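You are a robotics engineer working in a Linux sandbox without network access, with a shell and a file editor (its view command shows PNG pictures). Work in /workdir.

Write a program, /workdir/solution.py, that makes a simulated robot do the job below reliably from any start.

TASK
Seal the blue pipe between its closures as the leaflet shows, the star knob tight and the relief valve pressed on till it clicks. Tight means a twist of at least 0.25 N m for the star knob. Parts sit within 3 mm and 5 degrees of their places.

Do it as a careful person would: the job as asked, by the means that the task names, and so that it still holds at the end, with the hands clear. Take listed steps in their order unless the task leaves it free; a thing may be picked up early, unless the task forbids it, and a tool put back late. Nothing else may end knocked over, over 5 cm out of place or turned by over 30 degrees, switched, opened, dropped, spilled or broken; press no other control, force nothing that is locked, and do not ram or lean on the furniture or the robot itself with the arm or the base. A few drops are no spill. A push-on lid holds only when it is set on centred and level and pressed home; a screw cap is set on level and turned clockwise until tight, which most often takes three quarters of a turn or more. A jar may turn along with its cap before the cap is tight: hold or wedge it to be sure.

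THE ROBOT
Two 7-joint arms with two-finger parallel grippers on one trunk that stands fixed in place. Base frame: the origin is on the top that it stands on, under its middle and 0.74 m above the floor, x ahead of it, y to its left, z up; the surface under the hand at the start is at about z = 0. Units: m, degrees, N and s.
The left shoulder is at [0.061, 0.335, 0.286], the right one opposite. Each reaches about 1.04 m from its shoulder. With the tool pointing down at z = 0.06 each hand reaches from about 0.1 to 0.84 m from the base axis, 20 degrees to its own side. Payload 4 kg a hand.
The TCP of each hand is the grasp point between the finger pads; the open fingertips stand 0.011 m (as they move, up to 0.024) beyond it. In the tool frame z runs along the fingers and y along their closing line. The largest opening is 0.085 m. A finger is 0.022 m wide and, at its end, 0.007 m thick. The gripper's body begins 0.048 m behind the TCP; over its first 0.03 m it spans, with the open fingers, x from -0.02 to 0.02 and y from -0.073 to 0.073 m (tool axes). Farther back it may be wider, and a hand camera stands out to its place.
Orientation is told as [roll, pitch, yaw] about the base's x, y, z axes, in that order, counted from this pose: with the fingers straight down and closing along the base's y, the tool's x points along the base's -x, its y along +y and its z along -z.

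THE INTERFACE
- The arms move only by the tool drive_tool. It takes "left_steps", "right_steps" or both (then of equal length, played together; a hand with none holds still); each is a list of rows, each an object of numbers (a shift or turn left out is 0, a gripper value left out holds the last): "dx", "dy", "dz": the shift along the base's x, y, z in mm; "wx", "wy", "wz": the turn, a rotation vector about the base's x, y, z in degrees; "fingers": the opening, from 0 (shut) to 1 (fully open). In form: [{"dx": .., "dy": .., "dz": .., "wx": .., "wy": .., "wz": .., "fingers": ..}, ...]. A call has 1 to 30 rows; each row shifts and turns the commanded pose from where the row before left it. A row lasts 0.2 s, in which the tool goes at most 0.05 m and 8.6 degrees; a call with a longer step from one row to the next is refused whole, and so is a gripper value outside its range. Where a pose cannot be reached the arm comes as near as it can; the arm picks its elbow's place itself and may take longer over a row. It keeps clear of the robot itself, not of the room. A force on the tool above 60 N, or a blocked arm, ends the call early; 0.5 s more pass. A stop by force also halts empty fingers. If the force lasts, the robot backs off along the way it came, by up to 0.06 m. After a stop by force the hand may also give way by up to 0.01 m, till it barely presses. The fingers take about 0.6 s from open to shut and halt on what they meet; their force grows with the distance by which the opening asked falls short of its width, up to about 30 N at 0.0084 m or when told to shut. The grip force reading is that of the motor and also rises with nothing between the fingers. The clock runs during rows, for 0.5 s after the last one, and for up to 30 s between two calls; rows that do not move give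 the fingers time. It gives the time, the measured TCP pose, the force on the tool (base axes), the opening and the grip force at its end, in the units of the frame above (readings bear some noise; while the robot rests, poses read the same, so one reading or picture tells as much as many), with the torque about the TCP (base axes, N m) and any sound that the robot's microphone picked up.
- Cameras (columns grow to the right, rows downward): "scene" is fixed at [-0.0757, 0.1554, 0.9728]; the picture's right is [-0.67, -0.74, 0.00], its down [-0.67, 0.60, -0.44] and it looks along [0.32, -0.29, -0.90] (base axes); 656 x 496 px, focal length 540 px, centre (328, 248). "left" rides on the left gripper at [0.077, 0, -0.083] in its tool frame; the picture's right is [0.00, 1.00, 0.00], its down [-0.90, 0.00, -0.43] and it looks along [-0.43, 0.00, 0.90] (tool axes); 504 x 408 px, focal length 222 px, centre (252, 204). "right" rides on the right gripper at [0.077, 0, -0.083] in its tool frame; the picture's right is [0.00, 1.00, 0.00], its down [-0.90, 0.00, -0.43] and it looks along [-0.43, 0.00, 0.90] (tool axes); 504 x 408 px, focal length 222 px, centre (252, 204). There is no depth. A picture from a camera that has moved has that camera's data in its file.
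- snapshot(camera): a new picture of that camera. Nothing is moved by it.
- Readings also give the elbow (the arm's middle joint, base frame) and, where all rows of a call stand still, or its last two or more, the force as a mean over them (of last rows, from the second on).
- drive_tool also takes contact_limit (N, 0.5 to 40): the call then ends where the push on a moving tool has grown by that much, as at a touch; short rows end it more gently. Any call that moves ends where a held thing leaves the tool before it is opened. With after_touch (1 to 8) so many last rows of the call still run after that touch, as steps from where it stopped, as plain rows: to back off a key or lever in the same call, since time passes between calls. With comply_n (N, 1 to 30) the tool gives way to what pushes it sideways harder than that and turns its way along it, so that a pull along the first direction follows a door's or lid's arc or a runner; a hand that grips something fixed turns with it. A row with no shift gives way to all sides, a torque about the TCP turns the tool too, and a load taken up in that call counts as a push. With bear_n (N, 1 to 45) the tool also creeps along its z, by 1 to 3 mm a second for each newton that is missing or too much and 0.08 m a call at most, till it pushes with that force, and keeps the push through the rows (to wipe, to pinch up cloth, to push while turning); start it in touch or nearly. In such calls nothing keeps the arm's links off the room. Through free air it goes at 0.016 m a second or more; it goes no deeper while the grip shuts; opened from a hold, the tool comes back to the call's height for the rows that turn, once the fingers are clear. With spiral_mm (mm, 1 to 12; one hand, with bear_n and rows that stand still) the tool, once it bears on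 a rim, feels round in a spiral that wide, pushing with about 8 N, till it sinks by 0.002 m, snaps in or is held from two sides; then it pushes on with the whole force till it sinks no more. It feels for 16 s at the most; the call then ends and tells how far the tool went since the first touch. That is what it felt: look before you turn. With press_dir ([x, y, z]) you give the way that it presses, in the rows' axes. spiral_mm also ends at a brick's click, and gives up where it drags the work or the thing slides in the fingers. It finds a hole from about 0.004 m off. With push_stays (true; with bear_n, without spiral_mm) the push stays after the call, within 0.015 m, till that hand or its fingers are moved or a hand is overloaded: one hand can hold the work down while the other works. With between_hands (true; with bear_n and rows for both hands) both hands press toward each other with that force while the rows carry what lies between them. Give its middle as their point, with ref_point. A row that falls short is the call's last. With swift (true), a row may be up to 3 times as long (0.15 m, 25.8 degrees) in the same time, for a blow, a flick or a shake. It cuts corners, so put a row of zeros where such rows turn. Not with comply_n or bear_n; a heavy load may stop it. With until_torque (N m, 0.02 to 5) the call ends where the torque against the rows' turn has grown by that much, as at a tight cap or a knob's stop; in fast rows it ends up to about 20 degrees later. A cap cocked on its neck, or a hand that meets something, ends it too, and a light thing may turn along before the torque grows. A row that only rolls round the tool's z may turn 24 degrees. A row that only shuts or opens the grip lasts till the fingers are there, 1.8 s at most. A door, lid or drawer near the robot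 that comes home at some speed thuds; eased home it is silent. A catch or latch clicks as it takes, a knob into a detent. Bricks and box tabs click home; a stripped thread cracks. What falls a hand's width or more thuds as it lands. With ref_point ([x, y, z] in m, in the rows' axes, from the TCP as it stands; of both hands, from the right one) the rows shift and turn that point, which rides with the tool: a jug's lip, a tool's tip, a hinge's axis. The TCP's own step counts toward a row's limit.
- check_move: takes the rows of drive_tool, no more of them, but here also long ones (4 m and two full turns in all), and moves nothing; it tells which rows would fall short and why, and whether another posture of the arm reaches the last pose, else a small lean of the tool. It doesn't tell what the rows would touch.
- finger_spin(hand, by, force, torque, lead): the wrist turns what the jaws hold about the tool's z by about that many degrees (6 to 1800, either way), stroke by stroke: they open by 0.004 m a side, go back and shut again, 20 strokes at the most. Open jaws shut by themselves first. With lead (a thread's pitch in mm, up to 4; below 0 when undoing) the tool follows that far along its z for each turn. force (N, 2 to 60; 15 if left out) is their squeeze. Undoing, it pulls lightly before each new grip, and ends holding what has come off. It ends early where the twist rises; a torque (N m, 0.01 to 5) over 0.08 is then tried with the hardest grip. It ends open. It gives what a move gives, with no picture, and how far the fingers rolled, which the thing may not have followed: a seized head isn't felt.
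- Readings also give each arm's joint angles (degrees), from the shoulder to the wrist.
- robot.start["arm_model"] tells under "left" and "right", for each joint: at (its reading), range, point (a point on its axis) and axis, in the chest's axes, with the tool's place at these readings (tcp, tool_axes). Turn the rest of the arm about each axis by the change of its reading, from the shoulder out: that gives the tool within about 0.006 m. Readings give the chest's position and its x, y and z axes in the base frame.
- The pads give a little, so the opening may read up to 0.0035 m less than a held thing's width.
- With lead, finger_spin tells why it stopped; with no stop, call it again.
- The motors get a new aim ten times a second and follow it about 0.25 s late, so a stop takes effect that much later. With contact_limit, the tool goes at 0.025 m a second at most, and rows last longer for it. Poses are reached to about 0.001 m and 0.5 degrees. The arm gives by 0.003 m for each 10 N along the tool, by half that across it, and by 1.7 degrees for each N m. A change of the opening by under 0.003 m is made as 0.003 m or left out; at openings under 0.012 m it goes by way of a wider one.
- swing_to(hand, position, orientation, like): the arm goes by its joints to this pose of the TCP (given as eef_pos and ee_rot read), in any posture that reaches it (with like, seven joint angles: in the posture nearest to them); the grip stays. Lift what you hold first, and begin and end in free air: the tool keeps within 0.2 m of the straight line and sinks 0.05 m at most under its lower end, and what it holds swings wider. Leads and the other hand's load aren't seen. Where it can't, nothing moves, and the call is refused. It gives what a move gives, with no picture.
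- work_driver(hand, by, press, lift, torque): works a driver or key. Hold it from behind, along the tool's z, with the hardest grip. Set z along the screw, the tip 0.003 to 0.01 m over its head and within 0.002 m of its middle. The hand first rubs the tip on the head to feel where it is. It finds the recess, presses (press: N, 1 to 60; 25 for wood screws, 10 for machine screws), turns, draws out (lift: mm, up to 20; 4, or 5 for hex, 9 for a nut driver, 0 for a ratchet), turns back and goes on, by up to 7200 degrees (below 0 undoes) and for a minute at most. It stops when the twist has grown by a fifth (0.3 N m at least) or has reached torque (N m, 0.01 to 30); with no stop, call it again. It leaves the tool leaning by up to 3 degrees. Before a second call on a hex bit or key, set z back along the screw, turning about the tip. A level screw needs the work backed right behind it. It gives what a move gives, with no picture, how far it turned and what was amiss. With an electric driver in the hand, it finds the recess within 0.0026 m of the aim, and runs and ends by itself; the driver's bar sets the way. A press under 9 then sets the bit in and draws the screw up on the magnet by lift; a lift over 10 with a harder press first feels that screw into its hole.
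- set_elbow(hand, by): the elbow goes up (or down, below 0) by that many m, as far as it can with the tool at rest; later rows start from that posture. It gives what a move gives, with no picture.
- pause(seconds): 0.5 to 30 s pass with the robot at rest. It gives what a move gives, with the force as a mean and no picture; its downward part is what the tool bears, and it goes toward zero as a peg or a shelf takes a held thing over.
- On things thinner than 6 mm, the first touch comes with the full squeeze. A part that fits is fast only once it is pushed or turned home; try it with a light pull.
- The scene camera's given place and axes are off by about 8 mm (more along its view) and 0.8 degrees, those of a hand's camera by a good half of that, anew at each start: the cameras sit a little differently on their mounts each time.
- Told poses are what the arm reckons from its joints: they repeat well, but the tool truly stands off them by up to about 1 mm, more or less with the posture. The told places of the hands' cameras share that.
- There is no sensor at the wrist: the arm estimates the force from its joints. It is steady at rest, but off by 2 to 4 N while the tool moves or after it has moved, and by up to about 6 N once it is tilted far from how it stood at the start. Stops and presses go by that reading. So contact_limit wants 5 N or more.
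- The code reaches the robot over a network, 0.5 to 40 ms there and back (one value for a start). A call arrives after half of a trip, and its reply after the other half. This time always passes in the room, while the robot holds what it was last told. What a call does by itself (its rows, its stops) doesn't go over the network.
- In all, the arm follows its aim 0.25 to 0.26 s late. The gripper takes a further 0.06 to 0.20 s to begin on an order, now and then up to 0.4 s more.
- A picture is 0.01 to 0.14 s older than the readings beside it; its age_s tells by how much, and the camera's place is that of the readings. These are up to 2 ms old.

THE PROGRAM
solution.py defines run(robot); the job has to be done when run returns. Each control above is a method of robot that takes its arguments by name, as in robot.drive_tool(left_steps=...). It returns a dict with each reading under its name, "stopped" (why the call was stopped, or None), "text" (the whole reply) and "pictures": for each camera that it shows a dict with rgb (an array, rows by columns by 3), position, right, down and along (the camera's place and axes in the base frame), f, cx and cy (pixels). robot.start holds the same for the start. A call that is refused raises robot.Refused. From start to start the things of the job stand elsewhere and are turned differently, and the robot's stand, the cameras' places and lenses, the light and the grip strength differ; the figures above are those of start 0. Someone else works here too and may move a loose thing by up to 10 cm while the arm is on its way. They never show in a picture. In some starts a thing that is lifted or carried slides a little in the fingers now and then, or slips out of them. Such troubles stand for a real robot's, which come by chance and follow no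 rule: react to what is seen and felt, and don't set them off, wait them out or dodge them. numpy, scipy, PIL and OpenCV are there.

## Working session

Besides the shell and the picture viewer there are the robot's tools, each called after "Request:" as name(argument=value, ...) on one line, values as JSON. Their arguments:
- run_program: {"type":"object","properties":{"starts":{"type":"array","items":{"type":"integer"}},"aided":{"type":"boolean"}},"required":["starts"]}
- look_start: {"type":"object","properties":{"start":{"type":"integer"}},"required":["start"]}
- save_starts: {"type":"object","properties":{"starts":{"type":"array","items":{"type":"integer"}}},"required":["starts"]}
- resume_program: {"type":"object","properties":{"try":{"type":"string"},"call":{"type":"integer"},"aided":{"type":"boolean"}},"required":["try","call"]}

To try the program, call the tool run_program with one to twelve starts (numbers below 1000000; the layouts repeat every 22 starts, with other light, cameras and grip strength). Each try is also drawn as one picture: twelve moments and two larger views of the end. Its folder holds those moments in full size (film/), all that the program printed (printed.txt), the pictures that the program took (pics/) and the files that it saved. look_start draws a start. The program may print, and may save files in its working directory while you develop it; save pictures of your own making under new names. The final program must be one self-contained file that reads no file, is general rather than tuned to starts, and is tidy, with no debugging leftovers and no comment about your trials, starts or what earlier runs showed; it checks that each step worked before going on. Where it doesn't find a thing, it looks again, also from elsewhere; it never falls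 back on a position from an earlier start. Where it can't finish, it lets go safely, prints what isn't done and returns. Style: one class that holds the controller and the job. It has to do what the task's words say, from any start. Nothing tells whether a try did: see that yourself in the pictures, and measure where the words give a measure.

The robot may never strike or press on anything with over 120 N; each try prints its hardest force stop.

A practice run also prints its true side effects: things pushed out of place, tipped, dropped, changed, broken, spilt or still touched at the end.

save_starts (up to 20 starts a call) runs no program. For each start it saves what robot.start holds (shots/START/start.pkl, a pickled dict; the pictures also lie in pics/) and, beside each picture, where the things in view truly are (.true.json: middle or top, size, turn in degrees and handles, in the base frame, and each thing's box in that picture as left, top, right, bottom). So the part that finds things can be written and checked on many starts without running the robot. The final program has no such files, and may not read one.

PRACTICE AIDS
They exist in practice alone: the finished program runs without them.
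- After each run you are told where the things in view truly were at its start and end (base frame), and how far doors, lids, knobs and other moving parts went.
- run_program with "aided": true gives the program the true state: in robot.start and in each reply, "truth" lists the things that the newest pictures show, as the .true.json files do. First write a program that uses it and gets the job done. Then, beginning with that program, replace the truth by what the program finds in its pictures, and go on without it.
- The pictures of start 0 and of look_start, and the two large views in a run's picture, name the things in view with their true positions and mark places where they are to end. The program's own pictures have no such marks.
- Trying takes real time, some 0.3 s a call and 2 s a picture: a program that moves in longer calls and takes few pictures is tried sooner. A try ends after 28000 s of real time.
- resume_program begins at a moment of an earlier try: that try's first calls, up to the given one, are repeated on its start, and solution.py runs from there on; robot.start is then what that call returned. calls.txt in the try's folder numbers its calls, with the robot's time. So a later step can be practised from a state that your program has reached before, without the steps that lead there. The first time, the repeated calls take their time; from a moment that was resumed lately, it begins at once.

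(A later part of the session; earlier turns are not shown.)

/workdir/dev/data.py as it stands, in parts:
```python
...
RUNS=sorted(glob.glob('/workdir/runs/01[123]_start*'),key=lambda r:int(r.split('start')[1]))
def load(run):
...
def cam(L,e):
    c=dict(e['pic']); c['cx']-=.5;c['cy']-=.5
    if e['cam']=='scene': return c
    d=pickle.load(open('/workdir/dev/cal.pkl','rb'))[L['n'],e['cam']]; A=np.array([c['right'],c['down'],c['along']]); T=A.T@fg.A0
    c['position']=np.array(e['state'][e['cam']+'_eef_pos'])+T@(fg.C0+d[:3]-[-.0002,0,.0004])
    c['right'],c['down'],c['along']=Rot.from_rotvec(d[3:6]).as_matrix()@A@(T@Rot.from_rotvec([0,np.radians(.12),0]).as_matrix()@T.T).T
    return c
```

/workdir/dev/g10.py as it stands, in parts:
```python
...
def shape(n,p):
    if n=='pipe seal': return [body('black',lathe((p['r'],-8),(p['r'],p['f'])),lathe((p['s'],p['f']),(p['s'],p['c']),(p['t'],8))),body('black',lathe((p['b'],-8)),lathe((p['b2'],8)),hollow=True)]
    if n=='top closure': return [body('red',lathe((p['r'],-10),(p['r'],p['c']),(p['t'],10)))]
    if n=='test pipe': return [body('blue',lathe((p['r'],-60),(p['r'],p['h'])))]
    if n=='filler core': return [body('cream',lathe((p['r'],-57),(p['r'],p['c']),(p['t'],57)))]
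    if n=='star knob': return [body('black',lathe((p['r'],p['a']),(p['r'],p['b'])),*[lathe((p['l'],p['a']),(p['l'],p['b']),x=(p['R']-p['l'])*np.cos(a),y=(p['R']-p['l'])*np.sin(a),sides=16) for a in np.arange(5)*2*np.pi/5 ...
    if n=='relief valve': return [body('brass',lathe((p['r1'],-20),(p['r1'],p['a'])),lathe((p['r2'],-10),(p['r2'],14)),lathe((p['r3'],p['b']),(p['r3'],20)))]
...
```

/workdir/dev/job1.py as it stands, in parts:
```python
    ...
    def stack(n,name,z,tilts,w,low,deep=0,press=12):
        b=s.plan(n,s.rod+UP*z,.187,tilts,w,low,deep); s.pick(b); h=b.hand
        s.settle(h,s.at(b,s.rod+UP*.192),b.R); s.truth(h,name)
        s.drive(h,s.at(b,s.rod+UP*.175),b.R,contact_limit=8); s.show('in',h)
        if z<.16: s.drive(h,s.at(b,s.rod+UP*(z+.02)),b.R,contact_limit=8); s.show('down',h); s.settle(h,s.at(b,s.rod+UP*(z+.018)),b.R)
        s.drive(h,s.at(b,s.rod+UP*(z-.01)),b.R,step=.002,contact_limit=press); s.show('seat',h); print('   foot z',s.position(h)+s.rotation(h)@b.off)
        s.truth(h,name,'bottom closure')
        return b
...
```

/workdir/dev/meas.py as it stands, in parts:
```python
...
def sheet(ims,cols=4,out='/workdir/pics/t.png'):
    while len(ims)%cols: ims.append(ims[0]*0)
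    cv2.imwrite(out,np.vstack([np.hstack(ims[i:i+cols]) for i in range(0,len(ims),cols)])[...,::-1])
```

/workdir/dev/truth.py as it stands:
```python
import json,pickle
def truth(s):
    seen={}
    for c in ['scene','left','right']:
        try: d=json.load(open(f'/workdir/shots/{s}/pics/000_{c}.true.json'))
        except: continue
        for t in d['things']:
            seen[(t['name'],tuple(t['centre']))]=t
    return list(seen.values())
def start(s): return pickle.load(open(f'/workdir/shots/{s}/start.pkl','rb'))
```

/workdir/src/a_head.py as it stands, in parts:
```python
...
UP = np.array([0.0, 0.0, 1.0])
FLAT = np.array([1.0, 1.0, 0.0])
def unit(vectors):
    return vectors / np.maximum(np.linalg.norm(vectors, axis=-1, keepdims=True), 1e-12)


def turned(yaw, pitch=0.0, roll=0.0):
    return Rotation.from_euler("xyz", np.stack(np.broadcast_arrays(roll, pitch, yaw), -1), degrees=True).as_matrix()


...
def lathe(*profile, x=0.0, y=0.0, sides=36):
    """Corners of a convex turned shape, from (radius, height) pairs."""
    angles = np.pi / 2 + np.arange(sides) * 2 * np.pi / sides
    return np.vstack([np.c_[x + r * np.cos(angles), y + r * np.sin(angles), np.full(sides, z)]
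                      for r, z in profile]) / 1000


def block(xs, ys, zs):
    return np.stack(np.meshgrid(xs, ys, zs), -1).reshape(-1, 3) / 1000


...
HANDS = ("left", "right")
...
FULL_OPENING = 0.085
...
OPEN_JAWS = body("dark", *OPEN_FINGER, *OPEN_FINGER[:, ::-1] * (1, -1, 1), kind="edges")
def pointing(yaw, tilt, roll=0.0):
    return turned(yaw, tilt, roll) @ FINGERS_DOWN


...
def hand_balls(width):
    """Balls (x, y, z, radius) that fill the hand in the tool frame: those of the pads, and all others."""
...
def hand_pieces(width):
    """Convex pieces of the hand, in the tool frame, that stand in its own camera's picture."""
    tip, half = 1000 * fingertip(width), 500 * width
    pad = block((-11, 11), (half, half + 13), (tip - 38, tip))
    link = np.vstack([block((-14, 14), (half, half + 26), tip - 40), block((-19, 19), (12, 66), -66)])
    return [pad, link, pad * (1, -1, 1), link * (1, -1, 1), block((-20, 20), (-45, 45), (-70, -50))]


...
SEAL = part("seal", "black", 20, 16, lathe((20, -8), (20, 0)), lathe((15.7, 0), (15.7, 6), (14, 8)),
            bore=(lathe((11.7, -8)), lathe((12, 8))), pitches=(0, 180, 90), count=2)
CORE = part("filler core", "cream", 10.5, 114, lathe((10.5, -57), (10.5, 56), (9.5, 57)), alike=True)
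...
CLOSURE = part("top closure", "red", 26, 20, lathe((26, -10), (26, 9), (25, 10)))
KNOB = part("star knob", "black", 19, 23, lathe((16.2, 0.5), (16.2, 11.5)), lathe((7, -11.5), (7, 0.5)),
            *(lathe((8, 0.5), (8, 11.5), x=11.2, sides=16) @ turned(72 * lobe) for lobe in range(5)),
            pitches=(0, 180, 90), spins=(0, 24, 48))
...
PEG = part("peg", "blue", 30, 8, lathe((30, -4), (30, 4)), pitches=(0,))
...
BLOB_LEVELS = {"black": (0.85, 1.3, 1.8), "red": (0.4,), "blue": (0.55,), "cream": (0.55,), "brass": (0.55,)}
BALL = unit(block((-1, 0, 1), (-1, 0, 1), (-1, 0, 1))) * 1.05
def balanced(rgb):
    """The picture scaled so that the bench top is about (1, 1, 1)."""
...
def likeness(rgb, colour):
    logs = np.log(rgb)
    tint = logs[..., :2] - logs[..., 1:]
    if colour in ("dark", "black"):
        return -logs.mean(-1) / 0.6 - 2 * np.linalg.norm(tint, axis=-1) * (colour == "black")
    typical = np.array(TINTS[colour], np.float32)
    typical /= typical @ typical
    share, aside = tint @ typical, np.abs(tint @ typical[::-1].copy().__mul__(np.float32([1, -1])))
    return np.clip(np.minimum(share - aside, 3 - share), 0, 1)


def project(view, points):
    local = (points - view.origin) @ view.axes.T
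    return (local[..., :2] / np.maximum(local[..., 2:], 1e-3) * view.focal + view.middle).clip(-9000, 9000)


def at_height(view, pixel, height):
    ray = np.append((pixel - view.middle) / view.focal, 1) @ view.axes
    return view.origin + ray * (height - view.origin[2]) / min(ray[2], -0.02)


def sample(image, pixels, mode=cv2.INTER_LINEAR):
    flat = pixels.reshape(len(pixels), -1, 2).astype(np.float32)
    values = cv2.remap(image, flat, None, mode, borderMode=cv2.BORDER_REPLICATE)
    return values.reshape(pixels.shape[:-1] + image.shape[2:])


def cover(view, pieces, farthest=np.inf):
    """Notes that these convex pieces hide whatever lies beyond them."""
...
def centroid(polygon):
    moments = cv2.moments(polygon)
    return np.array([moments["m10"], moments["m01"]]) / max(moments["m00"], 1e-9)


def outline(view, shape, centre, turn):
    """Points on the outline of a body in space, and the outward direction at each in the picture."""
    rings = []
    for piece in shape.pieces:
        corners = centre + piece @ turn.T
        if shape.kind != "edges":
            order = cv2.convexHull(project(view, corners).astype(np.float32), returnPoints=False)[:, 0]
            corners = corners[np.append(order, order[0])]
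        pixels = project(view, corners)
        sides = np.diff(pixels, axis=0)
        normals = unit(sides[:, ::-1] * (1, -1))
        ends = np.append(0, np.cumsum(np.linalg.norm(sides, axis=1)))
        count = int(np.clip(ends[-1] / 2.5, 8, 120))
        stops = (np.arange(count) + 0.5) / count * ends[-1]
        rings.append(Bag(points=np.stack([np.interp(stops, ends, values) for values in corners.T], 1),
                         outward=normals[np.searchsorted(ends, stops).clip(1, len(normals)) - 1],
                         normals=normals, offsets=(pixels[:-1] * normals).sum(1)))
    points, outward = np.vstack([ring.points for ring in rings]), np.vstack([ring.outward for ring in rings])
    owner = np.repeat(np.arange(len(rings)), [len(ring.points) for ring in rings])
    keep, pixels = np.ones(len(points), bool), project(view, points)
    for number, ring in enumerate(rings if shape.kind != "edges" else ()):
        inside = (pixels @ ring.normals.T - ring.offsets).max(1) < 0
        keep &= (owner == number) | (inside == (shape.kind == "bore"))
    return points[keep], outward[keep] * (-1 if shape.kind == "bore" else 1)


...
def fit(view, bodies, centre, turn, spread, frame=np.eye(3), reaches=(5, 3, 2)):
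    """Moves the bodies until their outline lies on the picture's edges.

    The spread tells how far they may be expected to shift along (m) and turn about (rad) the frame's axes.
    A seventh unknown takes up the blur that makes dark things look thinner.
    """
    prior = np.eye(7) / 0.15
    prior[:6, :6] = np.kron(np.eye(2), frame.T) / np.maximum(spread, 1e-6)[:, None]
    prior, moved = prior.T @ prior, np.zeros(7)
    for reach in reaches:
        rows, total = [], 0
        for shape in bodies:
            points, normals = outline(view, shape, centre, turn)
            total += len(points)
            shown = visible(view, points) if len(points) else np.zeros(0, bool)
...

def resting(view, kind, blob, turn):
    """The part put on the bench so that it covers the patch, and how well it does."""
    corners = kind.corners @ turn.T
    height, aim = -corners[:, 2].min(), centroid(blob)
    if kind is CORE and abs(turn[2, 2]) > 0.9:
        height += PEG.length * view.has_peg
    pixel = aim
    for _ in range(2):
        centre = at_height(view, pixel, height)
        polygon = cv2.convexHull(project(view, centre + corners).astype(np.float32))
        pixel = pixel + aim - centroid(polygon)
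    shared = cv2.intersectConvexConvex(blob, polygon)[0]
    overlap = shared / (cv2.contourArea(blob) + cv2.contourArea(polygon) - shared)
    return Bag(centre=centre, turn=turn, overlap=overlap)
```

```bash
cd /workdir/src && python3 - <<'E'
s=open('a_head.py').read()
s=s[:s.index('def resting(')]
s=s.replace("""    share, aside = tint @ typical, np.abs(tint @ typical[::-1].copy().__mul__(np.float32([1, -1])))
""","""    share, aside = tint @ typical, np.abs(tint[..., 0] * typical[1] - tint[..., 1] * typical[0])
""")
s+='''def resting(view, kind, blob, turn, floor=0.0):
    """The part put on the bench so that it covers the patch, and how well it does."""
    corners = kind.corners @ turn.T
    pixel = aim = centroid(blob)
    for _ in range(2):
        centre = at_height(view, pixel, floor - corners[:, 2].min())
        polygon = cv2.convexHull(project(view, centre + corners).astype(np.float32))
        pixel = pixel + aim - centroid(polygon)
    if kind is CORE and floor == 0 and turn[2, 2] > 0.9:
        around = project(view, centre * FLAT + lathe((21, 8), sides=12))
        if np.median(sample(view.like[PEG.colour], around)) > 0.5:
            return resting(view, kind, blob, turn, PEG.length)
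    shared = cv2.intersectConvexConvex(blob, polygon)[0]
    overlap = shared / (cv2.contourArea(blob) + cv2.contourArea(polygon) - shared)
    return Bag(kind=kind, centre=centre, turn=turn, overlap=overlap)


def measure(view, thing):
    """Fits a resting part to the picture."""
    spin = 0.3 if abs(thing.turn[2, 2]) < 0.9 or thing.kind is KNOB else 0
    found = fit(view, thing.kind.bodies, thing.centre, thing.turn, [0.01, 0.01, 0, 0, 0, spin])
    found.kind, found.error = thing.kind, uncertainty(view, found.centre)
    return found


def uncertainty(view, point):
    sight = point - view.origin
    return view.doubt * (sight @ sight) / max(-sight[2], 0.01)


def recognise(view, blob, kinds):
    """The part and the way it rests that explain a patch best, if any does."""
    guesses = []
    for kind in kinds:
        if resting(view, kind, blob, np.eye(3)).overlap < 0.15:
            continue
        for pitch in kind.pitches:
            if pitch == 90:
                yaw = max(range(0, 180, 15), key=lambda a: resting(view, kind, blob, turned(a, 90)).overlap)
                yaws = [yaw] if kind.alike else [yaw, yaw + 180]
            else:
                yaws = kind.spins
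            guesses += [resting(view, kind, blob, turned(yaw, pitch)) for yaw in yaws]
    least = max([0.62] + [guess.overlap - 0.12 for guess in guesses])
    found = [measure(view, guess) for guess in guesses if guess.overlap >= least]
    return max(found, key=lambda thing: thing.quality, default=None)
'''
open('a_head.py','w').write(s)
E
cat > b_robot.py <<'E'


class PipeTestJob:
    """Controls both arms and does the job."""

    def __init__(self, robot):
        self.robot, self.state = robot, robot.start
        self.random = np.random.default_rng(0)
        self.arms = {hand: self.read_arm(hand) for hand in HANDS}
        self.mounts = {hand: [] for hand in HANDS}
        self.plate = self.leaflet = self.wall = self.held = None
        self.loose, self.seated, self.viewpoints = [], [], []

    # Readings and kinematics

    def position(self, hand):
        return np.array(self.state[hand + "_eef_pos"])

    def rotation(self, hand):
        roll, pitch, yaw = self.state[hand + "_ee_rot"]
        return pointing(yaw, pitch, roll)

    def joints(self, hand):
        return np.radians(self.state[hand + "_joint angles"])

    def width(self, hand):
        return self.state[hand + "_grip_width"]

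    def read_arm(self, hand):
        model, chest = self.state["arm_model"][hand], np.array(self.state["chest position"])
        arm = Bag(at=np.radians(model["at"]), points=model["point"] + chest, axes=unit(np.array(model["axis"])),
                  tcp=model["tcp"] + chest, tool=Rotation.from_matrix(np.transpose(model["tool_axes"])).as_matrix())
        arm.low, arm.high = np.radians(model["range"]).T
        arm.cross = np.cross(np.eye(3), arm.axes[:, None])
        tcp, tool, points, axes = (x[0] for x in self.forward(arm, np.zeros((1, 7))))
        arm.shoulder = np.append(points[0, :2], points[1, 2])
        arm.lengths = np.diff([*points[1::2, 2], tcp[2]])
        arm.signs, arm.upright = np.sign(axes.sum(1)), tool
        return arm

    @staticmethod
    def forward(arm, joints):
        """TCP, tool axes, joint points and joint axes for each row of joint angles."""
        turn, shift = np.tile(np.eye(3), (len(joints), 1, 1)), np.zeros((len(joints), 3))
        points, axes = [], []
        for i, angle in enumerate((joints - arm.at).T[:, :, None, None]):
            points.append(turn @ arm.points[i] + shift)
            axes.append(turn @ arm.axes[i])
            cross = arm.cross[i]
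            turn = turn @ (np.eye(3) + np.sin(angle) * cross + (1 - np.cos(angle)) * (cross @ cross))
            shift = points[-1] - turn @ arm.points[i]
        return turn @ arm.tcp + shift, turn @ arm.tool, np.stack(points, 1), np.stack(axes, 1)

    def converge(self, arm, joints, position, rotation, rounds):
        """The nearest joint angles that reach the poses, and the room left to the limits (below 0: not reached)."""
        for step in range(rounds + 1):
            tcp, tool, points, axes = self.forward(arm, joints)
            error = np.hstack([position - tcp, np.cross(tool, rotation, axis=-2).sum(-1) / 2])
            if step < rounds:
                rates = np.concatenate([np.cross(axes, tcp[:, None] - points), axes], 2)
                normal = rates.transpose(0, 2, 1) @ rates + 2e-5 * np.eye(6)
                joints = joints + np.clip((rates @ np.linalg.solve(normal, error[..., None]))[..., 0], -0.3, 0.3)
        room = np.minimum(joints - arm.low, arm.high - joints).min(1)
        return joints, np.where(np.linalg.norm(error, axis=1) < 1e-3, room, -1.0)

    def postures(self, arm, position, rotation, swivels=(0, -25, 25)):
        """Elbow-up solutions for the poses, and the index of the pose that each belongs to."""
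        def euler(matrix, flip):
            sign = np.where(flip, -1.0, 1.0)
            return [np.arctan2(sign * matrix[:, 1, 2], sign * matrix[:, 0, 2]),
                    sign * np.arccos(np.clip(matrix[:, 2, 2], -1, 1)),
                    np.arctan2(sign * matrix[:, 2, 1], -sign * matrix[:, 2, 0])]

        upper, fore, hand = arm.lengths
        index, swivel, flip = (x.ravel() for x in np.meshgrid(np.arange(len(position)), np.radians(swivels), [0, 1]))
        reach = position[index] - hand * rotation[index, :, 2] - arm.shoulder
        span, along = np.linalg.norm(reach, axis=1, keepdims=True), unit(reach)
        cosine = np.clip((upper ** 2 + span ** 2 - fore ** 2) / (2 * upper * span), -1, 1)
        above = unit(UP - along * along[:, 2:])
        outward = np.cos(swivel)[:, None] * above + np.sin(swivel)[:, None] * np.cross(along, above)
        first = cosine * along + np.sqrt(1 - cosine ** 2) * outward
        second, hinge = unit(reach - upper * first), np.cross(outward, along)
        shoulder, elbow = (np.stack([np.cross(hinge, link), hinge, link], 2) for link in (first, second))
        wrist = elbow.transpose(0, 2, 1) @ rotation[index] @ arm.upright.T
        bend = np.arccos(np.clip((first * second).sum(1), -1, 1))
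        joints = arm.signs * np.stack([*euler(shoulder, shoulder[:, 2, 0] > 0), bend, *euler(wrist, flip)], 1)
        near = (bend > 0.3) & (np.abs(joints[:, 4]) < 2.4) & np.all((joints > arm.low) & (joints < arm.high), 1)
        index = index[near]
        joints, room = self.converge(arm, joints[near], position[index], rotation[index], 3)
        return joints[room > 0.06], index[room > 0.06]

    def track(self, arm, joints, shift):
        """The joint angles along a straight shift of the tool, and the least room to the limits on the way."""
        position, rotation = self.forward(arm, joints)[:2]
        count = int(np.linalg.norm(shift, axis=-1).max(initial=0) / 0.025) + 1
        path, room = [joints], np.ones(len(joints))
        for step in range(1, count + 1):
            joints, left = self.converge(arm, joints, position + shift * step / count, rotation, 2)
            smooth = (np.abs(joints - path[-1]).max(1) < 0.35) & (joints[:, 3] > 0.3)
            room = np.minimum(room, np.where(smooth, left, -1))
            path.append(joints)
        return np.stack(path, 1), room

    def balls(self, hand, joints, width):
        """Balls that fill the upper arm (7), the forearm (7), the hand, its pads (14) and what it holds."""
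        tcp, tool, points, _ = self.forward(self.arms[hand], joints)
        local = np.vstack(hand_balls(width)[::-1])
        if self.held and self.held.hand == hand:
            kind = self.held.kind
            along = np.linspace(-1, 1, 5)[:, None] * max(kind.length / 2 - kind.radius / 2, 0)
            local = np.vstack([local, np.c_[self.held.centre + along * self.held.turn[:, 2], [kind.radius] * 5]])
        share = np.linspace(0, 1, 8)[:-1, None]
        shoulder, elbow, wrist = (points[:, i, None] for i in (1, 3, 5))
        centres = np.concatenate([elbow + share * (shoulder - elbow), wrist + (1 - share) * (elbow - wrist),
                                  tcp[:, None] + local[:, :3] @ tool.transpose(0, 2, 1)], 1)
        return centres, np.concatenate([np.full(7, 0.055), [0.06], np.full(6, 0.046), local[:, 3]])
E
cat > c_see.py <<'E'

    # Seeing

    def mount(self, hand, picture, view):
        """The hand camera's pose in the tool frame, corrected by where the open jaws show in its pictures."""
        tool = self.rotation(hand)
        origin, axes = (picture["position"] - self.position(hand)) @ tool, view.axes @ tool
        if self.width(hand) > FULL_OPENING - 0.001 and len(self.mounts[hand]) < 7:
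            jaws = Bag(**{**vars(view), "origin": origin, "axes": axes})
            points, normals = outline(jaws, OPEN_JAWS, np.zeros(3), np.eye(3))
            shifts = block(*[np.arange(-14, 14.1, 1.4)] * 3)
            pixels = project(jaws, shifts[:, None] + points[::2])
            dark = cv2.GaussianBlur(likeness(view.rgb, "dark"), (0, 0), 1.2)
            drops = sample(dark, pixels - 1.5 * normals[::2]) - sample(dark, pixels + 1.5 * normals[::2])
            found = fit(jaws, [OPEN_JAWS], shifts[drops.clip(0, 1).sum(1).argmax()], np.eye(3), [0.01] * 3 + [0.03] * 3,
                        reaches=(5, 4, 3, 2))
            self.mounts[hand].append((found.quality, (origin - found.centre) @ found.turn, axes @ found.turn))
        if not self.mounts[hand]:
            return origin, axes
        best = max(entry[0] for entry in self.mounts[hand])
        origins, axes = zip(*(entry[1:] for entry in self.mounts[hand] if entry[0] >= 0.8 * best))
        return np.median(origins, 0), Rotation.from_matrix(axes).mean().as_matrix()

    def develop(self, camera, picture):
        """A picture with its corrected camera, its colours and the places where the robot stands in the way."""
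        view = Bag(origin=np.array(picture["position"]), focal=picture["f"], rgb=balanced(picture["rgb"]), doubt=0.02,
                   axes=np.array([picture["right"], picture["down"], picture["along"]]),
                   middle=np.array([picture["cx"], picture["cy"]]) - 0.5)
        view.like = {colour: likeness(view.rgb, colour) for colour in BLOB_LEVELS}
        view.cover = np.full(view.rgb.shape[:2], np.inf, np.float32)
        if camera in HANDS:
            origin, axes = self.mount(camera, picture, view)
            tcp, tool = self.position(camera), self.rotation(camera)
            view.origin, view.axes, view.doubt = tcp + tool @ origin, axes @ tool.T, 0.004
            cover(view, [tcp + piece @ tool.T for piece in hand_pieces(self.width(camera))], 0)
        balls = [(np.add(start, share * np.subtract(end, start)), radius)
                 for start, end, radius in TRUNK for share in np.linspace(0, 1, 16)]
        for hand, arm in self.arms.items():
            centres, radii = self.balls(hand, self.joints(hand)[None], self.width(hand))
            balls += list(zip(centres[0], radii))[:14 if hand == camera else None]
            balls += [(arm.shoulder * (1, 1, share), 0.05) for share in np.linspace(0, 1, 8)]
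        cover(view, [np.maximum(centre + radius * BALL, (-9, -9, 0)) for centre, radius in balls])
        return view
E
cat > ../dev/off.py <<'E'
import sys,pickle,glob,numpy as np,cv2,time
sys.path.insert(0,'/workdir/dev')
from data import RUNS,load
def build(*names):
    g={}; src=''.join(open('/workdir/src/%s.py'%n).read() for n in names); open('/tmp/built.py','w').write(src); exec(compile(src,'/tmp/built.py','exec'),g); return g
class Fake:
    class Refused(Exception): pass
    def __init__(s,start): s.start=start
np.set_printoptions(precision=2,suppress=True,linewidth=200)
NAMES={'seal':'pipe seal','filler core':'filler core','pipe':'test pipe','top closure':'top closure','star knob':'star knob','relief valve':'relief valve'}
E
cat > ../dev/o1.py <<'E'
from off import *
import fitgrip as fg
globals().update(build('a_head','b_robot','c_see'))
rows=[];cal=pickle.load(open('cal.pkl','rb'))
for run in RUNS:
    L=load(run); job=PipeTestJob(Fake(L['start']))
    for e in L['log']:
        job.state=e['state']; job.develop(e['cam'],e['pic'])
    for h in HANDS:
        M=job.mounts[h]; print(L['n'],h,np.array([m[0] for m in M]),(np.median([m[1] for m in M],0)-fg.C0-cal[L['n'],h][:3])*1000,np.std([m[1] for m in M if m[0]>.8*max(x[0] for x in M)],0)*1000)
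    for e in L['log']:
        if e['cam']=='scene': continue
        h=e['cam']; job.state=e['state']; v=job.develop(h,e['pic'])
        for k,t in enumerate(L['truth']):
            if t['name'] not in('pipe seal','top closure'): continue
            c=np.array(t['centre']); u=project(v,c); d=np.linalg.norm(v.origin-c)
            if not(30<u[0]<470 and 30<u[1]<215) or d>.6: continue
            r=fit(v,(SEAL if 'seal' in t['name'] else CLOSURE).bodies,c,turned(0,t['tilt']),[.02,.02,.02,0,0,0])
            if r.quality>.65: rows.append((L['n'],h,job.rotation(h),v.origin,c,r.centre-c,np.zeros(3),k,u))
print(len(rows)); pickle.dump(rows,open('rows2.pkl','wb'))
E
cd ../dev; time python3 o1.py; python3 g6.py | sed -n '1p;3p;5p'
```

```text
0 left [0.82 0.86 0.8  0.91] [ 0.21 -0.12  0.08] [0.07 0.07 0.04]
0 right [0.83 0.65] [-0.26 -0.08 -0.14] [0. 0. 0.]
1 left [0.57 0.77 0.77 0.8  0.85 0.81 0.85] [0.14 0.03 0.05] [0.14 0.02 0.08]
1 right [0.74 0.87 0.9  0.88 0.84 0.86 0.67] [ 0.12 -0.03  0.01] [0.11 0.03 0.06]
2 left [0.87] [ 0.12 -0.19  0.03] [0. 0. 0.]
2 right [0.83 0.8  0.73 0.82 0.7 ] [-0.04  0.14 -0.01] [0.17 0.12 0.09]
3 left [0.84] [ 0.21 -0.21  0.04] [0. 0. 0.]
3 right [0.74 0.76 0.84 0.87 0.82 0.79 0.87] [0.14 0.1  0.06] [0.07 0.07 0.08]
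4 left [0.84 0.8  0.77 0.84 0.88 0.7 ] [ 0.02  0.04 -0.04] [0.02 0.03 0.03]
4 right [0.7  0.81 0.73 0.88 0.82 0.86 0.8 ] [-0.65  0.   -0.29] [0.15 0.08 0.12]
5 left [0.85 0.84] [-0.51 -0.01 -0.2 ] [0.05 0.01 0.03]
5 right [0.55 0.73 0.62 0.74 0.71 0.83 0.81] [0.39 0.07 0.14] [0.5  0.06 0.27]
7 left [0.81 0.77 0.61 0.75 0.58 0.8  0.81] [ 0.43 -0.23  0.18] [0.09 0.1  0.09]
7 right [0.81 0.9  0.69 0.88 0.89] [-0.4  -0.02 -0.17] [0.22 0.03 0.22]
8 left [0.82 0.62 0.74 0.74 0.82 0.83 0.8 ] [0.43 0.15 0.12] [0.38 0.14 0.17]
8 right [0.65] [ 0.01 -0.22 -0.02] [0. 0. 0.]
9 left [0.81 0.8  0.82 0.84 0.79 0.8  0.86] [-0.01 -0.3  -0.01] [0.28 0.12 0.17]
9 right [0.78 0.65] [-0.28  0.12 -0.15] [0.14 0.01 0.09]
10 left [0.86 0.82 0.9  0.57] [ 0.07 -0.14  0.06] [0.08 0.07 0.05]
10 right [0.86 0.86 0.9  0.94 0.75 0.82 0.52] [-0.13 -0.11 -0.05] [0.17 0.05 0.04]
11 left [0.85 0.84 0.78 0.85 0.85 0.84 0.8 ] [ 0.28 -0.09  0.18] [0.22 0.08 0.09]
11 right [0.75 0.88 0.91 0.92 0.88] [-0.23 -0.1  -0.08] [0.09 0.03 0.07]
12 left [0.84 0.92 0.79 0.92 0.61 0.9  0.86] [-0.19  0.16 -0.06] [0.06 0.03 0.05]
12 right [0.52] [2.51 3.67 1.05] [0. 0. 0.]
13 left [0.77 0.83 0.67 0.77] [0.58 0.05 0.2 ] [0.13 0.06 0.07]
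13 right [0.63 0.62 0.85 0.79 0.76 0.84 0.85] [ 0.02  0.23 -0.02] [0.06 0.06 0.06]
14 left [0.78] [ 0.06 -0.08 -0.05] [0. 0. 0.]
14 right [0.75 0.83 0.68 0.78 0.82] [-0.12 -0.13 -0.13] [0.2  0.02 0.11]
15 left [0.67] [-0.06  0.23 -0.05] [0. 0. 0.]
15 right [0.7  0.81 0.77] [-0.55 -0.31 -0.27] [0.01 0.1  0.02]
16 left [0.84 0.73 0.7  0.85 0.89 0.9  0.64] [-0.38 -0.17 -0.14] [0.18 0.08 0.14]
16 right [0.83 0.88 0.81 0.76 0.83 0.85 0.84] [0.19 0.06 0.05] [0.07 0.05 0.1 ]
17 left [0.52 0.59 0.62] [2.96 0.22 2.06] [0.2  0.11 0.24]
17 right [0.71 0.82 0.66 0.71 0.85 0.87 0.75] [-0.04 -0.18 -0.04] [0.15 0.09 0.07]
18 left [0.87 0.93 0.92] [0.1  0.09 0.  ] [0.05 0.08 0.04]
18 right [0.71 0.81 0.72 0.92 0.82 0.78 0.91] [-0.27  0.09 -0.15] [0.09 0.03 0.04]
19 left [0.78] [0.56 0.12 0.33] [0. 0. 0.]
19 right [0.73 0.84 0.68] [0.16 0.24 0.05] [0.06 0.12 0.03]
20 left [0.8] [0.17 1.51 0.03] [0. 0. 0.]
20 right [0.75 0.89 0.75] [0.42 0.09 0.14] [0.19 0.07 0.07]
21 left [0.72 0.74] [-0.03  0.25  0.  ] [0.11 0.01 0.04]
21 right [0.65 0.77 0.85] [-0.66 -0.08 -0.32] [0.06 0.07 0.04]
28 left [0.72 0.8  0.62] [0.98 0.01 0.52] [0.01 0.02 0.02]
28 right [0.8  0.88 0.74 0.81 0.86 0.77 0.92] [-0.19 -0.14 -0.08] [0.12 0.03 0.08]
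132
0 1e-06 1e-06 global mm [-0.25  0.07  0.24] deg [ 0.03 -0.12 -0.08] f -0.0 sd [0.14 0.14 0.11 0.37 0.42 0.31] rms near [0.67 0.32] far [1.37 0.43] world [0. 0. 0. 0. 0. 0.]
0 0.001 1e-06 global mm [-0.07  0.07  0.21] deg [ 0.02 -0.14 -0.05] f -0.0 sd [0.16 0.15 0.2  0.4  0.47 0.33] rms near [0.27 0.27] far [1.03 0.37] world [0.84 0.72 0.65 0.   0.   0.  ]
1 0.001 0.002 global mm [0.01 0.01 0.2 ] deg [ 0.01 -0.17 -0.03] f -0.0 sd [0.18 0.17 0.22 0.61 0.67 0.58] rms near [0.18 0.14] far [0.27 0.25] world [0.6  0.48 0.33 0.5  2.36 1.06]
real	0m37.980s
user	0m37.424s
sys	0m1.825s
```

```bash
cd /workdir/dev; cat > o2.py <<'E'
from off import *
import fitgrip as fg, meas
globals().update(build('a_head','b_robot','c_see'))
cal=pickle.load(open('cal.pkl','rb')); ims=[]
for n,h in((12,'right'),(17,'left'),(28,'left'),(20,'left')):
    L=load([r for r in RUNS if r.endswith('start%d'%n)][0]); job=PipeTestJob(Fake(L['start'])); print(cal[n,h]*1000)
    e=[e for e in L['log'] if e['cam']==h][0]; job.state=e['state']; v=job.develop(h,e['pic'])
    im=cv2.resize((255*(e['pic']['rgb'][200:]/255.)**.5).astype(np.uint8),None,fx=1.8,fy=1.8,interpolation=cv2.INTER_CUBIC)
    P,N=outline(v,OPEN_JAWS,job.position(h),job.rotation(h))
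    for u in project(v,P): cv2.circle(im,(int(u[0]*1.8+.9),int((u[1]-200)*1.8+.9)),1,(0,255,0),-1)
    ims.append(im)
meas.sheet(ims,2)
E
python3 o2.py
```

```text
[ -0.49  -4.4    8.18   5.15 -13.49   3.03 -34.91]
[-5.44 -0.5   6.14 -3.62  1.15 -7.09 75.71]
[   0.6    -0.24    4.24   12.16   -8.25    3.56 -161.22]
[ -4.5    0.18  10.13  -8.05  -7.22  -1.48 -63.01]
```

View /workdir/pics/t.png

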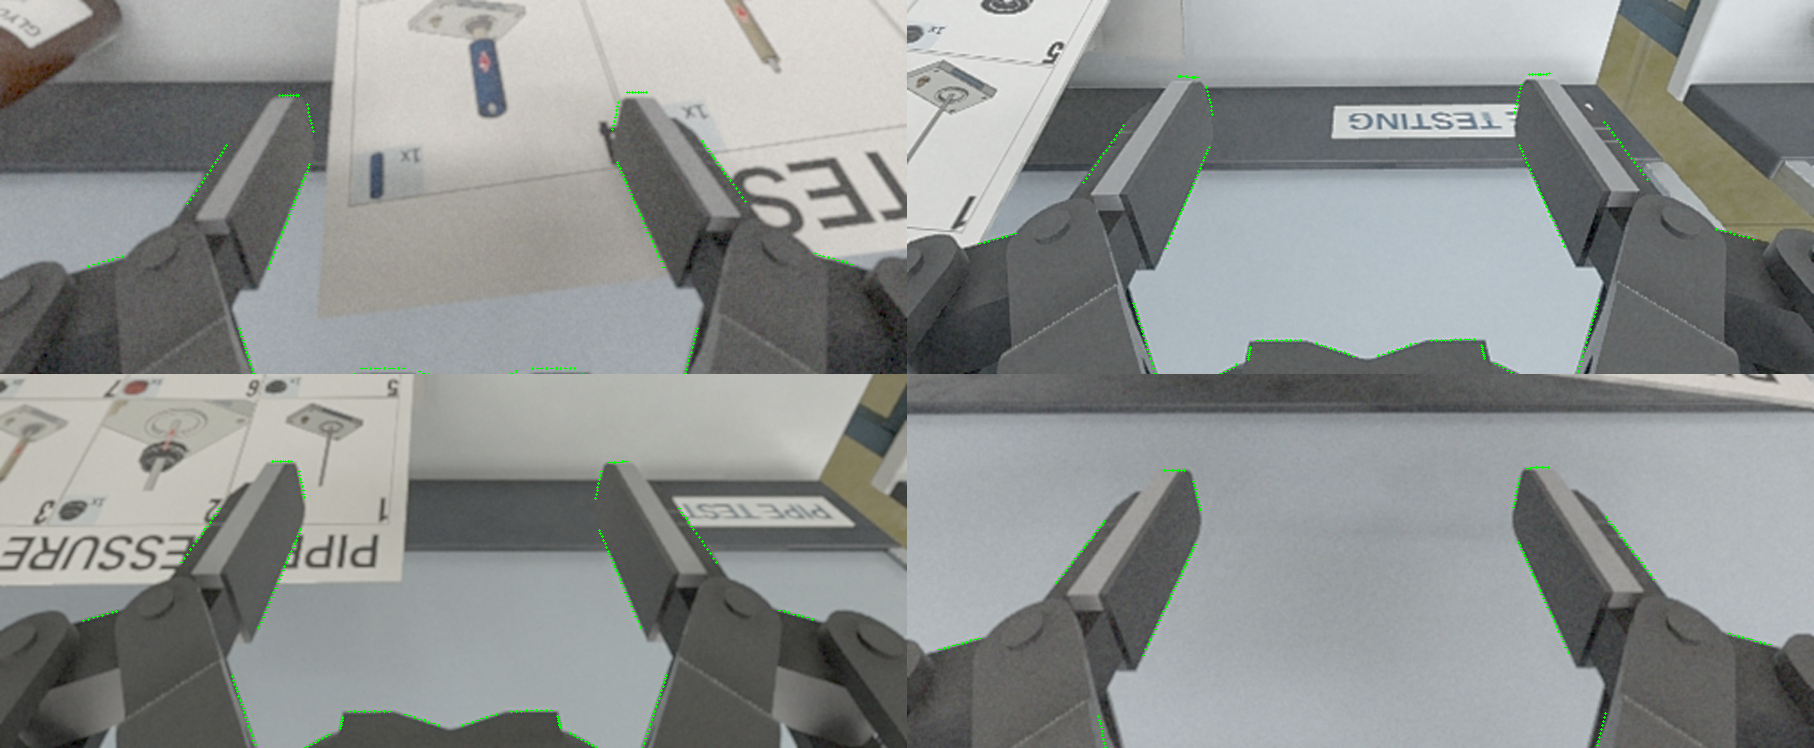

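```bash
cd /workdir/src; python3 - <<'E'
s=open('c_see.py').read()
a=s.index('    def mount('); b=s.index('    def develop(')
s=s[:a]+'''    def calibrate(self, hand, view):
        """Finds the hand camera's pose in the tool frame from where the open jaws show in its pictures."""
        tool, mount = self.rotation(hand), self.mounts[hand]
        told = Bag(**{**vars(view), "origin": (view.origin - self.position(hand)) @ tool, "axes": view.axes @ tool})
        if not mount.pictures:
            mount.origin, mount.axes = told.origin, told.axes
        if self.width(hand) < FULL_OPENING - 0.001 or len(mount.pictures) > 7:
            return
        mount.pictures.append(view.rgb)
        told.rgb = np.mean(mount.pictures, 0)
        points, normals = (x[::2] for x in outline(told, OPEN_JAWS, np.zeros(3), np.eye(3)))
        shifts = block(*[np.arange(-14, 14.1, 1.4)] * 3)
        pixels = project(told, shifts[:, None] + points)
        dark = cv2.GaussianBlur(likeness(told.rgb, "dark"), (0, 0), 1.2)
        drops = (sample(dark, pixels - 1.5 * normals) - sample(dark, pixels + 1.5 * normals)).clip(0, 1).sum(1)
        starts = [shifts[number] for number in np.argsort(-drops)[:5]]
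        jaws = max((fit(told, [OPEN_JAWS], start, np.eye(3), [0.01] * 3 + [0.03] * 3, reaches=(5, 3, 2, 2))
                    for start in starts), key=lambda found: found.quality * found.shown)
        mount.origin, mount.axes = (told.origin - jaws.centre) @ jaws.turn, told.axes @ jaws.turn
        mount.q = jaws.quality

'''+s[b:]
s=s.replace("""            origin, axes = self.mount(camera, picture, view)
            tcp, tool = self.position(camera), self.rotation(camera)
            view.origin, view.axes, view.doubt = tcp + tool @ origin, axes @ tool.T, 0.004
""","""            self.calibrate(camera, view)
            tcp, tool, mount = self.position(camera), self.rotation(camera), self.mounts[camera]
            view.origin, view.axes, view.doubt = tcp + tool @ mount.origin, mount.axes @ tool.T, 0.004
""")
open('c_see.py','w').write(s)
s=open('b_robot.py').read()
s=s.replace("self.mounts = {hand: [] for hand in HANDS}","self.mounts = {hand: Bag(pictures=[]) for hand in HANDS}")
open('b_robot.py','w').write(s)
E
cd ../dev; cat > o1.py <<'E'
from off import *
import fitgrip as fg
globals().update(build('a_head','b_robot','c_see'))
rows=[];rows3=[];cal=pickle.load(open('cal.pkl','rb'))
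for run in RUNS:
    L=load(run); job=PipeTestJob(Fake(L['start'])); H={h:[] for h in HANDS}
    for e in L['log']:
        job.state=e['state']; job.develop(e['cam'],e['pic'])
        if e['cam'] in H: H[e['cam']].append(job.mounts[e['cam']].origin)
    for h in HANDS:
        M=job.mounts[h]; print(L['n'],h,round(M.q,2),(M.origin-fg.C0-cal[L['n'],h][:3])*1000,np.linalg.norm(np.array(H[h])-M.origin,axis=1)[:7]*1000)
    for e in L['log']:
        if e['cam']=='scene': continue
        h=e['cam']; job.state=e['state']; v=job.develop(h,e['pic'])
        p=e['pic']; T=Rotation.from_matrix(np.array([p['right'],p['down'],p['along']]).T@fg.A0).as_matrix(); M=job.mounts[h]
        v2=Bag(**vars(v)); v2.origin=job.position(h)+T@M.origin; v2.axes=M.axes@T.T
        for k,t in enumerate(L['truth']):
            if t['name'] not in('pipe seal','top closure'): continue
            c=np.array(t['centre']); u=project(v,c); d=np.linalg.norm(v.origin-c)
            if not(30<u[0]<470 and 30<u[1]<215) or d>.6: continue
            for vv,rr in((v,rows),(v2,rows3)):
                r=fit(vv,(SEAL if 'seal' in t['name'] else CLOSURE).bodies,c,turned(0,t['tilt']),[.02,.02,.02,0,0,0])
                if r.quality>.65: rr.append((L['n'],h,job.rotation(h),v.origin,c,r.centre-c,np.zeros(3),k,u))
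print(len(rows)); pickle.dump(rows,open('rows2.pkl','wb')); pickle.dump(rows3,open('rows3.pkl','wb'))
E
time python3 o1.py; python3 g6.py | sed -n '1p;3p;5p'; cp rows3.pkl rows2.pkl;  python3 g6.py | sed -n '1p;3p;5p'
```

```text
0 left 0.93 [ 0.26 -0.09  0.11] [0.09 0.09 0.02 0.  ]
0 right 0.9 [-0.35 -0.02 -0.23] [0.06 0.  ]
1 left 0.85 [ 0.02  0.01 -0.03] [0.76 0.07 0.09 0.06 0.02 0.03 0.  ]
1 right 0.9 [ 0.07 -0.05 -0.01] [0.05 0.05 0.06 0.05 0.02 0.01 0.  ]
2 left 0.87 [ 0.12 -0.19  0.02] [0.]
2 right 0.87 [-0.21  0.22 -0.15] [0.1  0.14 0.07 0.03 0.  ]
3 left 0.84 [ 0.2  -0.21  0.03] [0.]
3 right 0.91 [ 0.02  0.05 -0.03] [0.14 0.05 0.05 0.06 0.04 0.03 0.03]
4 left 0.92 [ 0.    0.02 -0.05] [0.03 0.04 0.04 0.04 0.02 0.  ]
4 right 0.88 [-0.62 -0.   -0.3 ] [0.2  0.07 0.15 0.11 0.21 0.09 0.01]
5 left 0.9 [-0.48  0.01 -0.2 ] [0.09 0.  ]
5 right 0.82 [0.6  0.03 0.28] [0.89 0.23 0.27 0.16 0.07 0.08 0.02]
7 left 0.84 [ 0.28 -0.14  0.12] [0.05 0.03 0.04 0.02 0.06 0.03 0.03]
7 right 0.91 [-0.37 -0.04 -0.2 ] [0.73 0.2  0.01 0.01 0.  ]
8 left 0.85 [0.39 0.13 0.13] [0.04 0.3  0.16 0.24 0.18 0.1  0.03]
8 right 0.65 [ 0.02 -0.22 -0.01] [0.]
9 left 0.88 [ 0.08 -0.32  0.03] [0.07 0.05 0.1  0.06 0.01 0.07 0.03]
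9 right 0.9 [-0.35  0.1  -0.22] [0.07 0.  ]
10 left 0.9 [ 0.09 -0.09  0.06] [0.16 0.13 0.03 0.  ]
10 right 0.93 [-0.13 -0.14 -0.05] [0.13 0.03 0.03 0.01 0.02 0.01 0.01]
11 left 0.91 [ 0.17 -0.06  0.09] [0.13 0.06 0.04 0.03 0.04 0.02 0.01]
11 right 0.92 [-0.25 -0.1  -0.11] [0.24 0.1  0.04 0.02 0.  ]
12 left 0.93 [-0.19  0.17 -0.07] [0.05 0.03 0.02 0.03 0.03 0.01 0.01]
12 right 0.65 [-0.98 -1.39 -0.23] [0.]
13 left 0.86 [ 0.24 -0.05  0.04] [0.12 0.08 0.03 0.  ]
13 right 0.86 [-0.01  0.23 -0.01] [0.37 0.06 0.05 0.02 0.01 0.02 0.01]
14 left 0.77 [ 0.04 -0.07 -0.06] [0.]
14 right 0.86 [-0.04 -0.15 -0.14] [0.17 0.14 0.05 0.02 0.  ]
15 left 0.67 [-0.09  0.22 -0.07] [0.]
15 right 0.9 [-0.32 -0.18 -0.2 ] [0.31 0.23 0.  ]
16 left 0.92 [-0.34 -0.1  -0.18] [0.53 0.39 0.42 0.19 0.1  0.03 0.02]
16 right 0.93 [ 0.14  0.01 -0.01] [0.13 0.16 0.18 0.13 0.02 0.02 0.  ]
17 left 0.81 [ 0.16 -0.03  0.08] [0.08 0.2  0.  ]
17 right 0.88 [-0.06 -0.13 -0.08] [0.09 0.06 0.06 0.1  0.04 0.03 0.04]
18 left 0.95 [ 0.02  0.13 -0.01] [0.15 0.04 0.  ]
18 right 0.92 [-0.28  0.1  -0.16] [0.12 0.05 0.03 0.01 0.01 0.08 0.03]
19 left 0.78 [0.53 0.11 0.31] [0.]
19 right 0.83 [0.05 0.23 0.01] [0.12 0.07 0.  ]
20 left 0.74 [0.11 4.99 0.21] [0.]
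20 right 0.89 [0.28 0.11 0.06] [0.19 0.04 0.  ]
21 left 0.8 [-0.05  0.2   0.  ] [0.11 0.  ]
21 right 0.88 [-0.63 -0.05 -0.29] [0.2  0.09 0.  ]
28 left 0.81 [0.95 0.07 0.59] [0.1  0.05 0.  ]
28 right 0.93 [-0.14 -0.11 -0.1 ] [0.05 0.02 0.06 0.03 0.02 0.02 0.01]
134
0 1e-06 1e-06 global mm [-0.3   0.    0.16] deg [ 0.02 -0.12 -0.07] f -0.0 sd [0.14 0.14 0.11 0.36 0.41 0.29] rms near [0.61 0.33] far [1.21 0.43] world [0. 0. 0. 0. 0. 0.]
0 0.001 1e-06 global mm [-0.13  0.01  0.19] deg [ 0.01 -0.13 -0.05] f -0.0 sd [0.16 0.15 0.2  0.39 0.46 0.32] rms near [0.26 0.24] far [0.91 0.36] world [0.81 0.58 0.57 0.   0.   0.  ]
1 0.001 0.002 global mm [ 0.02 -0.01  0.21] deg [ 0.01 -0.17 -0.03] f -0.0 sd [0.18 0.17 0.22 0.61 0.67 0.58] rms near [0.2  0.14] far [0.26 0.24] world [0.59 0.42 0.3  0.48 2.09 1.05]
0 1e-06 1e-06 global mm [-0.38 -0.03  0.23] deg [ 0.01 -0.09 -0.07] f -0.0 sd [0.14 0.14 0.11 0.36 0.41 0.3 ] rms near [0.58 0.32] far [1.2 0.5] world [0. 0. 0. 0. 0. 0.]
0 0.001 1e-06 global mm [-0.22  0.04  0.3 ] deg [ 0.01 -0.11 -0.05] f -0.0 sd [0.16 0.15 0.2  0.39 0.46 0.32] rms near [0.25 0.22] far [0.91 0.36] world [0.8  0.61 0.57 0.   0.   0.  ]
1 0.001 0.002 global mm [-0.16  0.02  0.32] deg [-0.   -0.13 -0.02] f -0.0 sd [0.18 0.17 0.22 0.62 0.67 0.58] rms near [0.19 0.14] far [0.25 0.27] world [0.57 0.48 0.32 0.42 2.05 1.22]
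real	0m51.191s
user	0m50.426s
sys	0m2.231s
```

```bash
cd /workdir/dev; cat > o3.py <<'E'
from off import *
import fitgrip as fg, os
cal=pickle.load(open('cal.pkl','rb')); C=np.array(list(cal.values())); print('cal sd',C.std(0)*1000,'max',np.abs(C).max(0)*1000)
src=''.join(open('/workdir/src/%s.py'%n).read() for n in('a_head','b_robot','c_see'))
Ls=[load(r) for r in RUNS]
def trial(*subs):
    s=src
    for a,b in subs: assert a in s,a; s=s.replace(a,b)
    g={}; exec(s,g); out=[]; bad=[]
    for L in Ls:
        job=g['PipeTestJob'](Fake(L['start']))
        for h in g['HANDS']:
            E=[e for e in L['log'] if e['cam']==h][:4]; job.mounts[h].pictures=[g['balanced'](e['pic']['rgb']) for e in E[:-1]]
            job.state=E[-1]['state']; job.develop(h,E[-1]['pic']); d=(job.mounts[h].origin-fg.C0-cal[L['n'],h][:3])*1000; out.append(np.r_[d,cal[L['n'],h][6]])
            if np.abs(d).max()>.8: bad.append((L['n'],h,d.round(1)))
    out=np.array(out); print(subs,'\n  mean',out.mean(0),'sd',out.std(0),'mad',np.median(np.abs(out-np.median(out,0)),0)*1.48,'corr bias',np.corrcoef(out[:,0],out[:,3])[0,1].round(2),bad)
trial()
trial(('np.eye(7) / 0.15','np.eye(7) / 0.6'))
trial(('np.eye(7) / 0.15','np.eye(7) / 0.6'),('[0.03] * 3','[0.01] * 3'))
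trial(('np.eye(7) / 0.15','np.eye(7) / 0.6'),('ends[-1] / 2.5, 8, 120','ends[-1] / 2.5, 12, 12'))
E
time python3 o3.py
```

```text
cal sd [  3.89   2.99   4.44   4.95   5.13   4.56 110.48] max [  7.66   8.35  10.13  12.16  13.49  12.91 414.52]
() 
  mean [-0.03  0.07 -0.03 -0.02] sd [0.34 0.79 0.17 0.11] mad [0.26 0.16 0.11 0.09] corr bias 0.01 [(12, 'right', array([-1. , -1.4, -0.2])), (20, 'left', array([0.1, 5. , 0.2])), (28, 'left', array([0.9, 0.1, 0.6]))]
(('np.eye(7) / 0.15', 'np.eye(7) / 0.6'),) 
  mean [-0.03 -0.12 -0.03 -0.02] sd [0.33 0.55 0.16 0.11] mad [0.28 0.16 0.12 0.09] corr bias -0.01 [(12, 'right', array([-0.9, -1.4, -0.1])), (20, 'left', array([ 0.3, -3.3,  0.2])), (28, 'left', array([0.9, 0.1, 0.6]))]
(('np.eye(7) / 0.15', 'np.eye(7) / 0.6'), ('[0.03] * 3', '[0.01] * 3')) 
  mean [-0.03  0.   -0.04 -0.02] sd [0.24 0.14 0.12 0.11] mad [0.18 0.15 0.1  0.09] corr bias 0.08 []
(('np.eye(7) / 0.15', 'np.eye(7) / 0.6'), ('ends[-1] / 2.5, 8, 120', 'ends[-1] / 2.5, 12, 12')) 
  mean [-0.05  0.11 -0.06 -0.02] sd [0.16 0.73 0.17 0.11] mad [0.09 0.04 0.06 0.09] corr bias 0.13 [(12, 'right', array([-0.8,  4.9, -1.1]))]
real	0m31.214s
user	0m30.365s
sys	0m1.850s
```

```bash
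cd /workdir/src; sed -i 's|np.eye(7) / 0.15|np.eye(7) / 0.4|; s|count = int(np.clip(ends\[-1\] / 2.5, 8, 120))|count = 12 if shape.kind == "edges" else int(np.clip(ends[-1] / 2.5, 8, 120))|' a_head.py; sed -i 's|\[0.03\] \* 3, reaches|[0.01] * 3, reaches|; s|\[0.01\] \* 3 + \[0.01\] \* 3|[0.01] * 6|' c_see.py; cd ../dev; python3 o1.py > /tmp/o1.txt; python3 g6.py | sed -n '1p;3p;5p'; cp rows3.pkl rows2.pkl;  python3 g6.py | sed -n '1p;3p;5p'
```

```text
0 1e-06 1e-06 global mm [-0.25 -0.    0.32] deg [ 0.01 -0.11 -0.05] f -0.0 sd [0.13 0.14 0.11 0.36 0.39 0.28] rms near [0.29 0.26] far [0.57 0.4 ] world [0. 0. 0. 0. 0. 0.]
0 0.001 1e-06 global mm [-0.1  -0.02  0.36] deg [-0.   -0.13 -0.02] f -0.0 sd [0.15 0.15 0.2  0.39 0.44 0.32] rms near [0.21 0.17] far [0.42 0.28] world [0.46 0.41 0.35 0.   0.   0.  ]
1 0.001 0.002 global mm [-0.04  0.    0.23] deg [ 0.01 -0.13 -0.01] f -0.0 sd [0.18 0.17 0.22 0.61 0.67 0.58] rms near [0.18 0.13] far [0.22 0.23] world [0.4  0.37 0.24 0.41 0.77 0.79]
0 1e-06 1e-06 global mm [-0.36 -0.04  0.38] deg [ 0.   -0.08 -0.04] f -0.0 sd [0.13 0.14 0.11 0.36 0.39 0.28] rms near [0.27 0.24] far [0.58 0.45] world [0. 0. 0. 0. 0. 0.]
0 0.001 1e-06 global mm [-0.21  0.01  0.42] deg [-0.01 -0.11 -0.01] f -0.0 sd [0.15 0.15 0.2  0.39 0.44 0.32] rms near [0.18 0.17] far [0.44 0.28] world [0.45 0.47 0.38 0.   0.   0.  ]
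1 0.001 0.002 global mm [-0.21  0.03  0.34] deg [-0.  -0.1 -0. ] f -0.0 sd [0.18 0.17 0.22 0.61 0.67 0.58] rms near [0.17 0.13] far [0.21 0.26] world [0.38 0.44 0.27 0.34 0.73 0.91]
```

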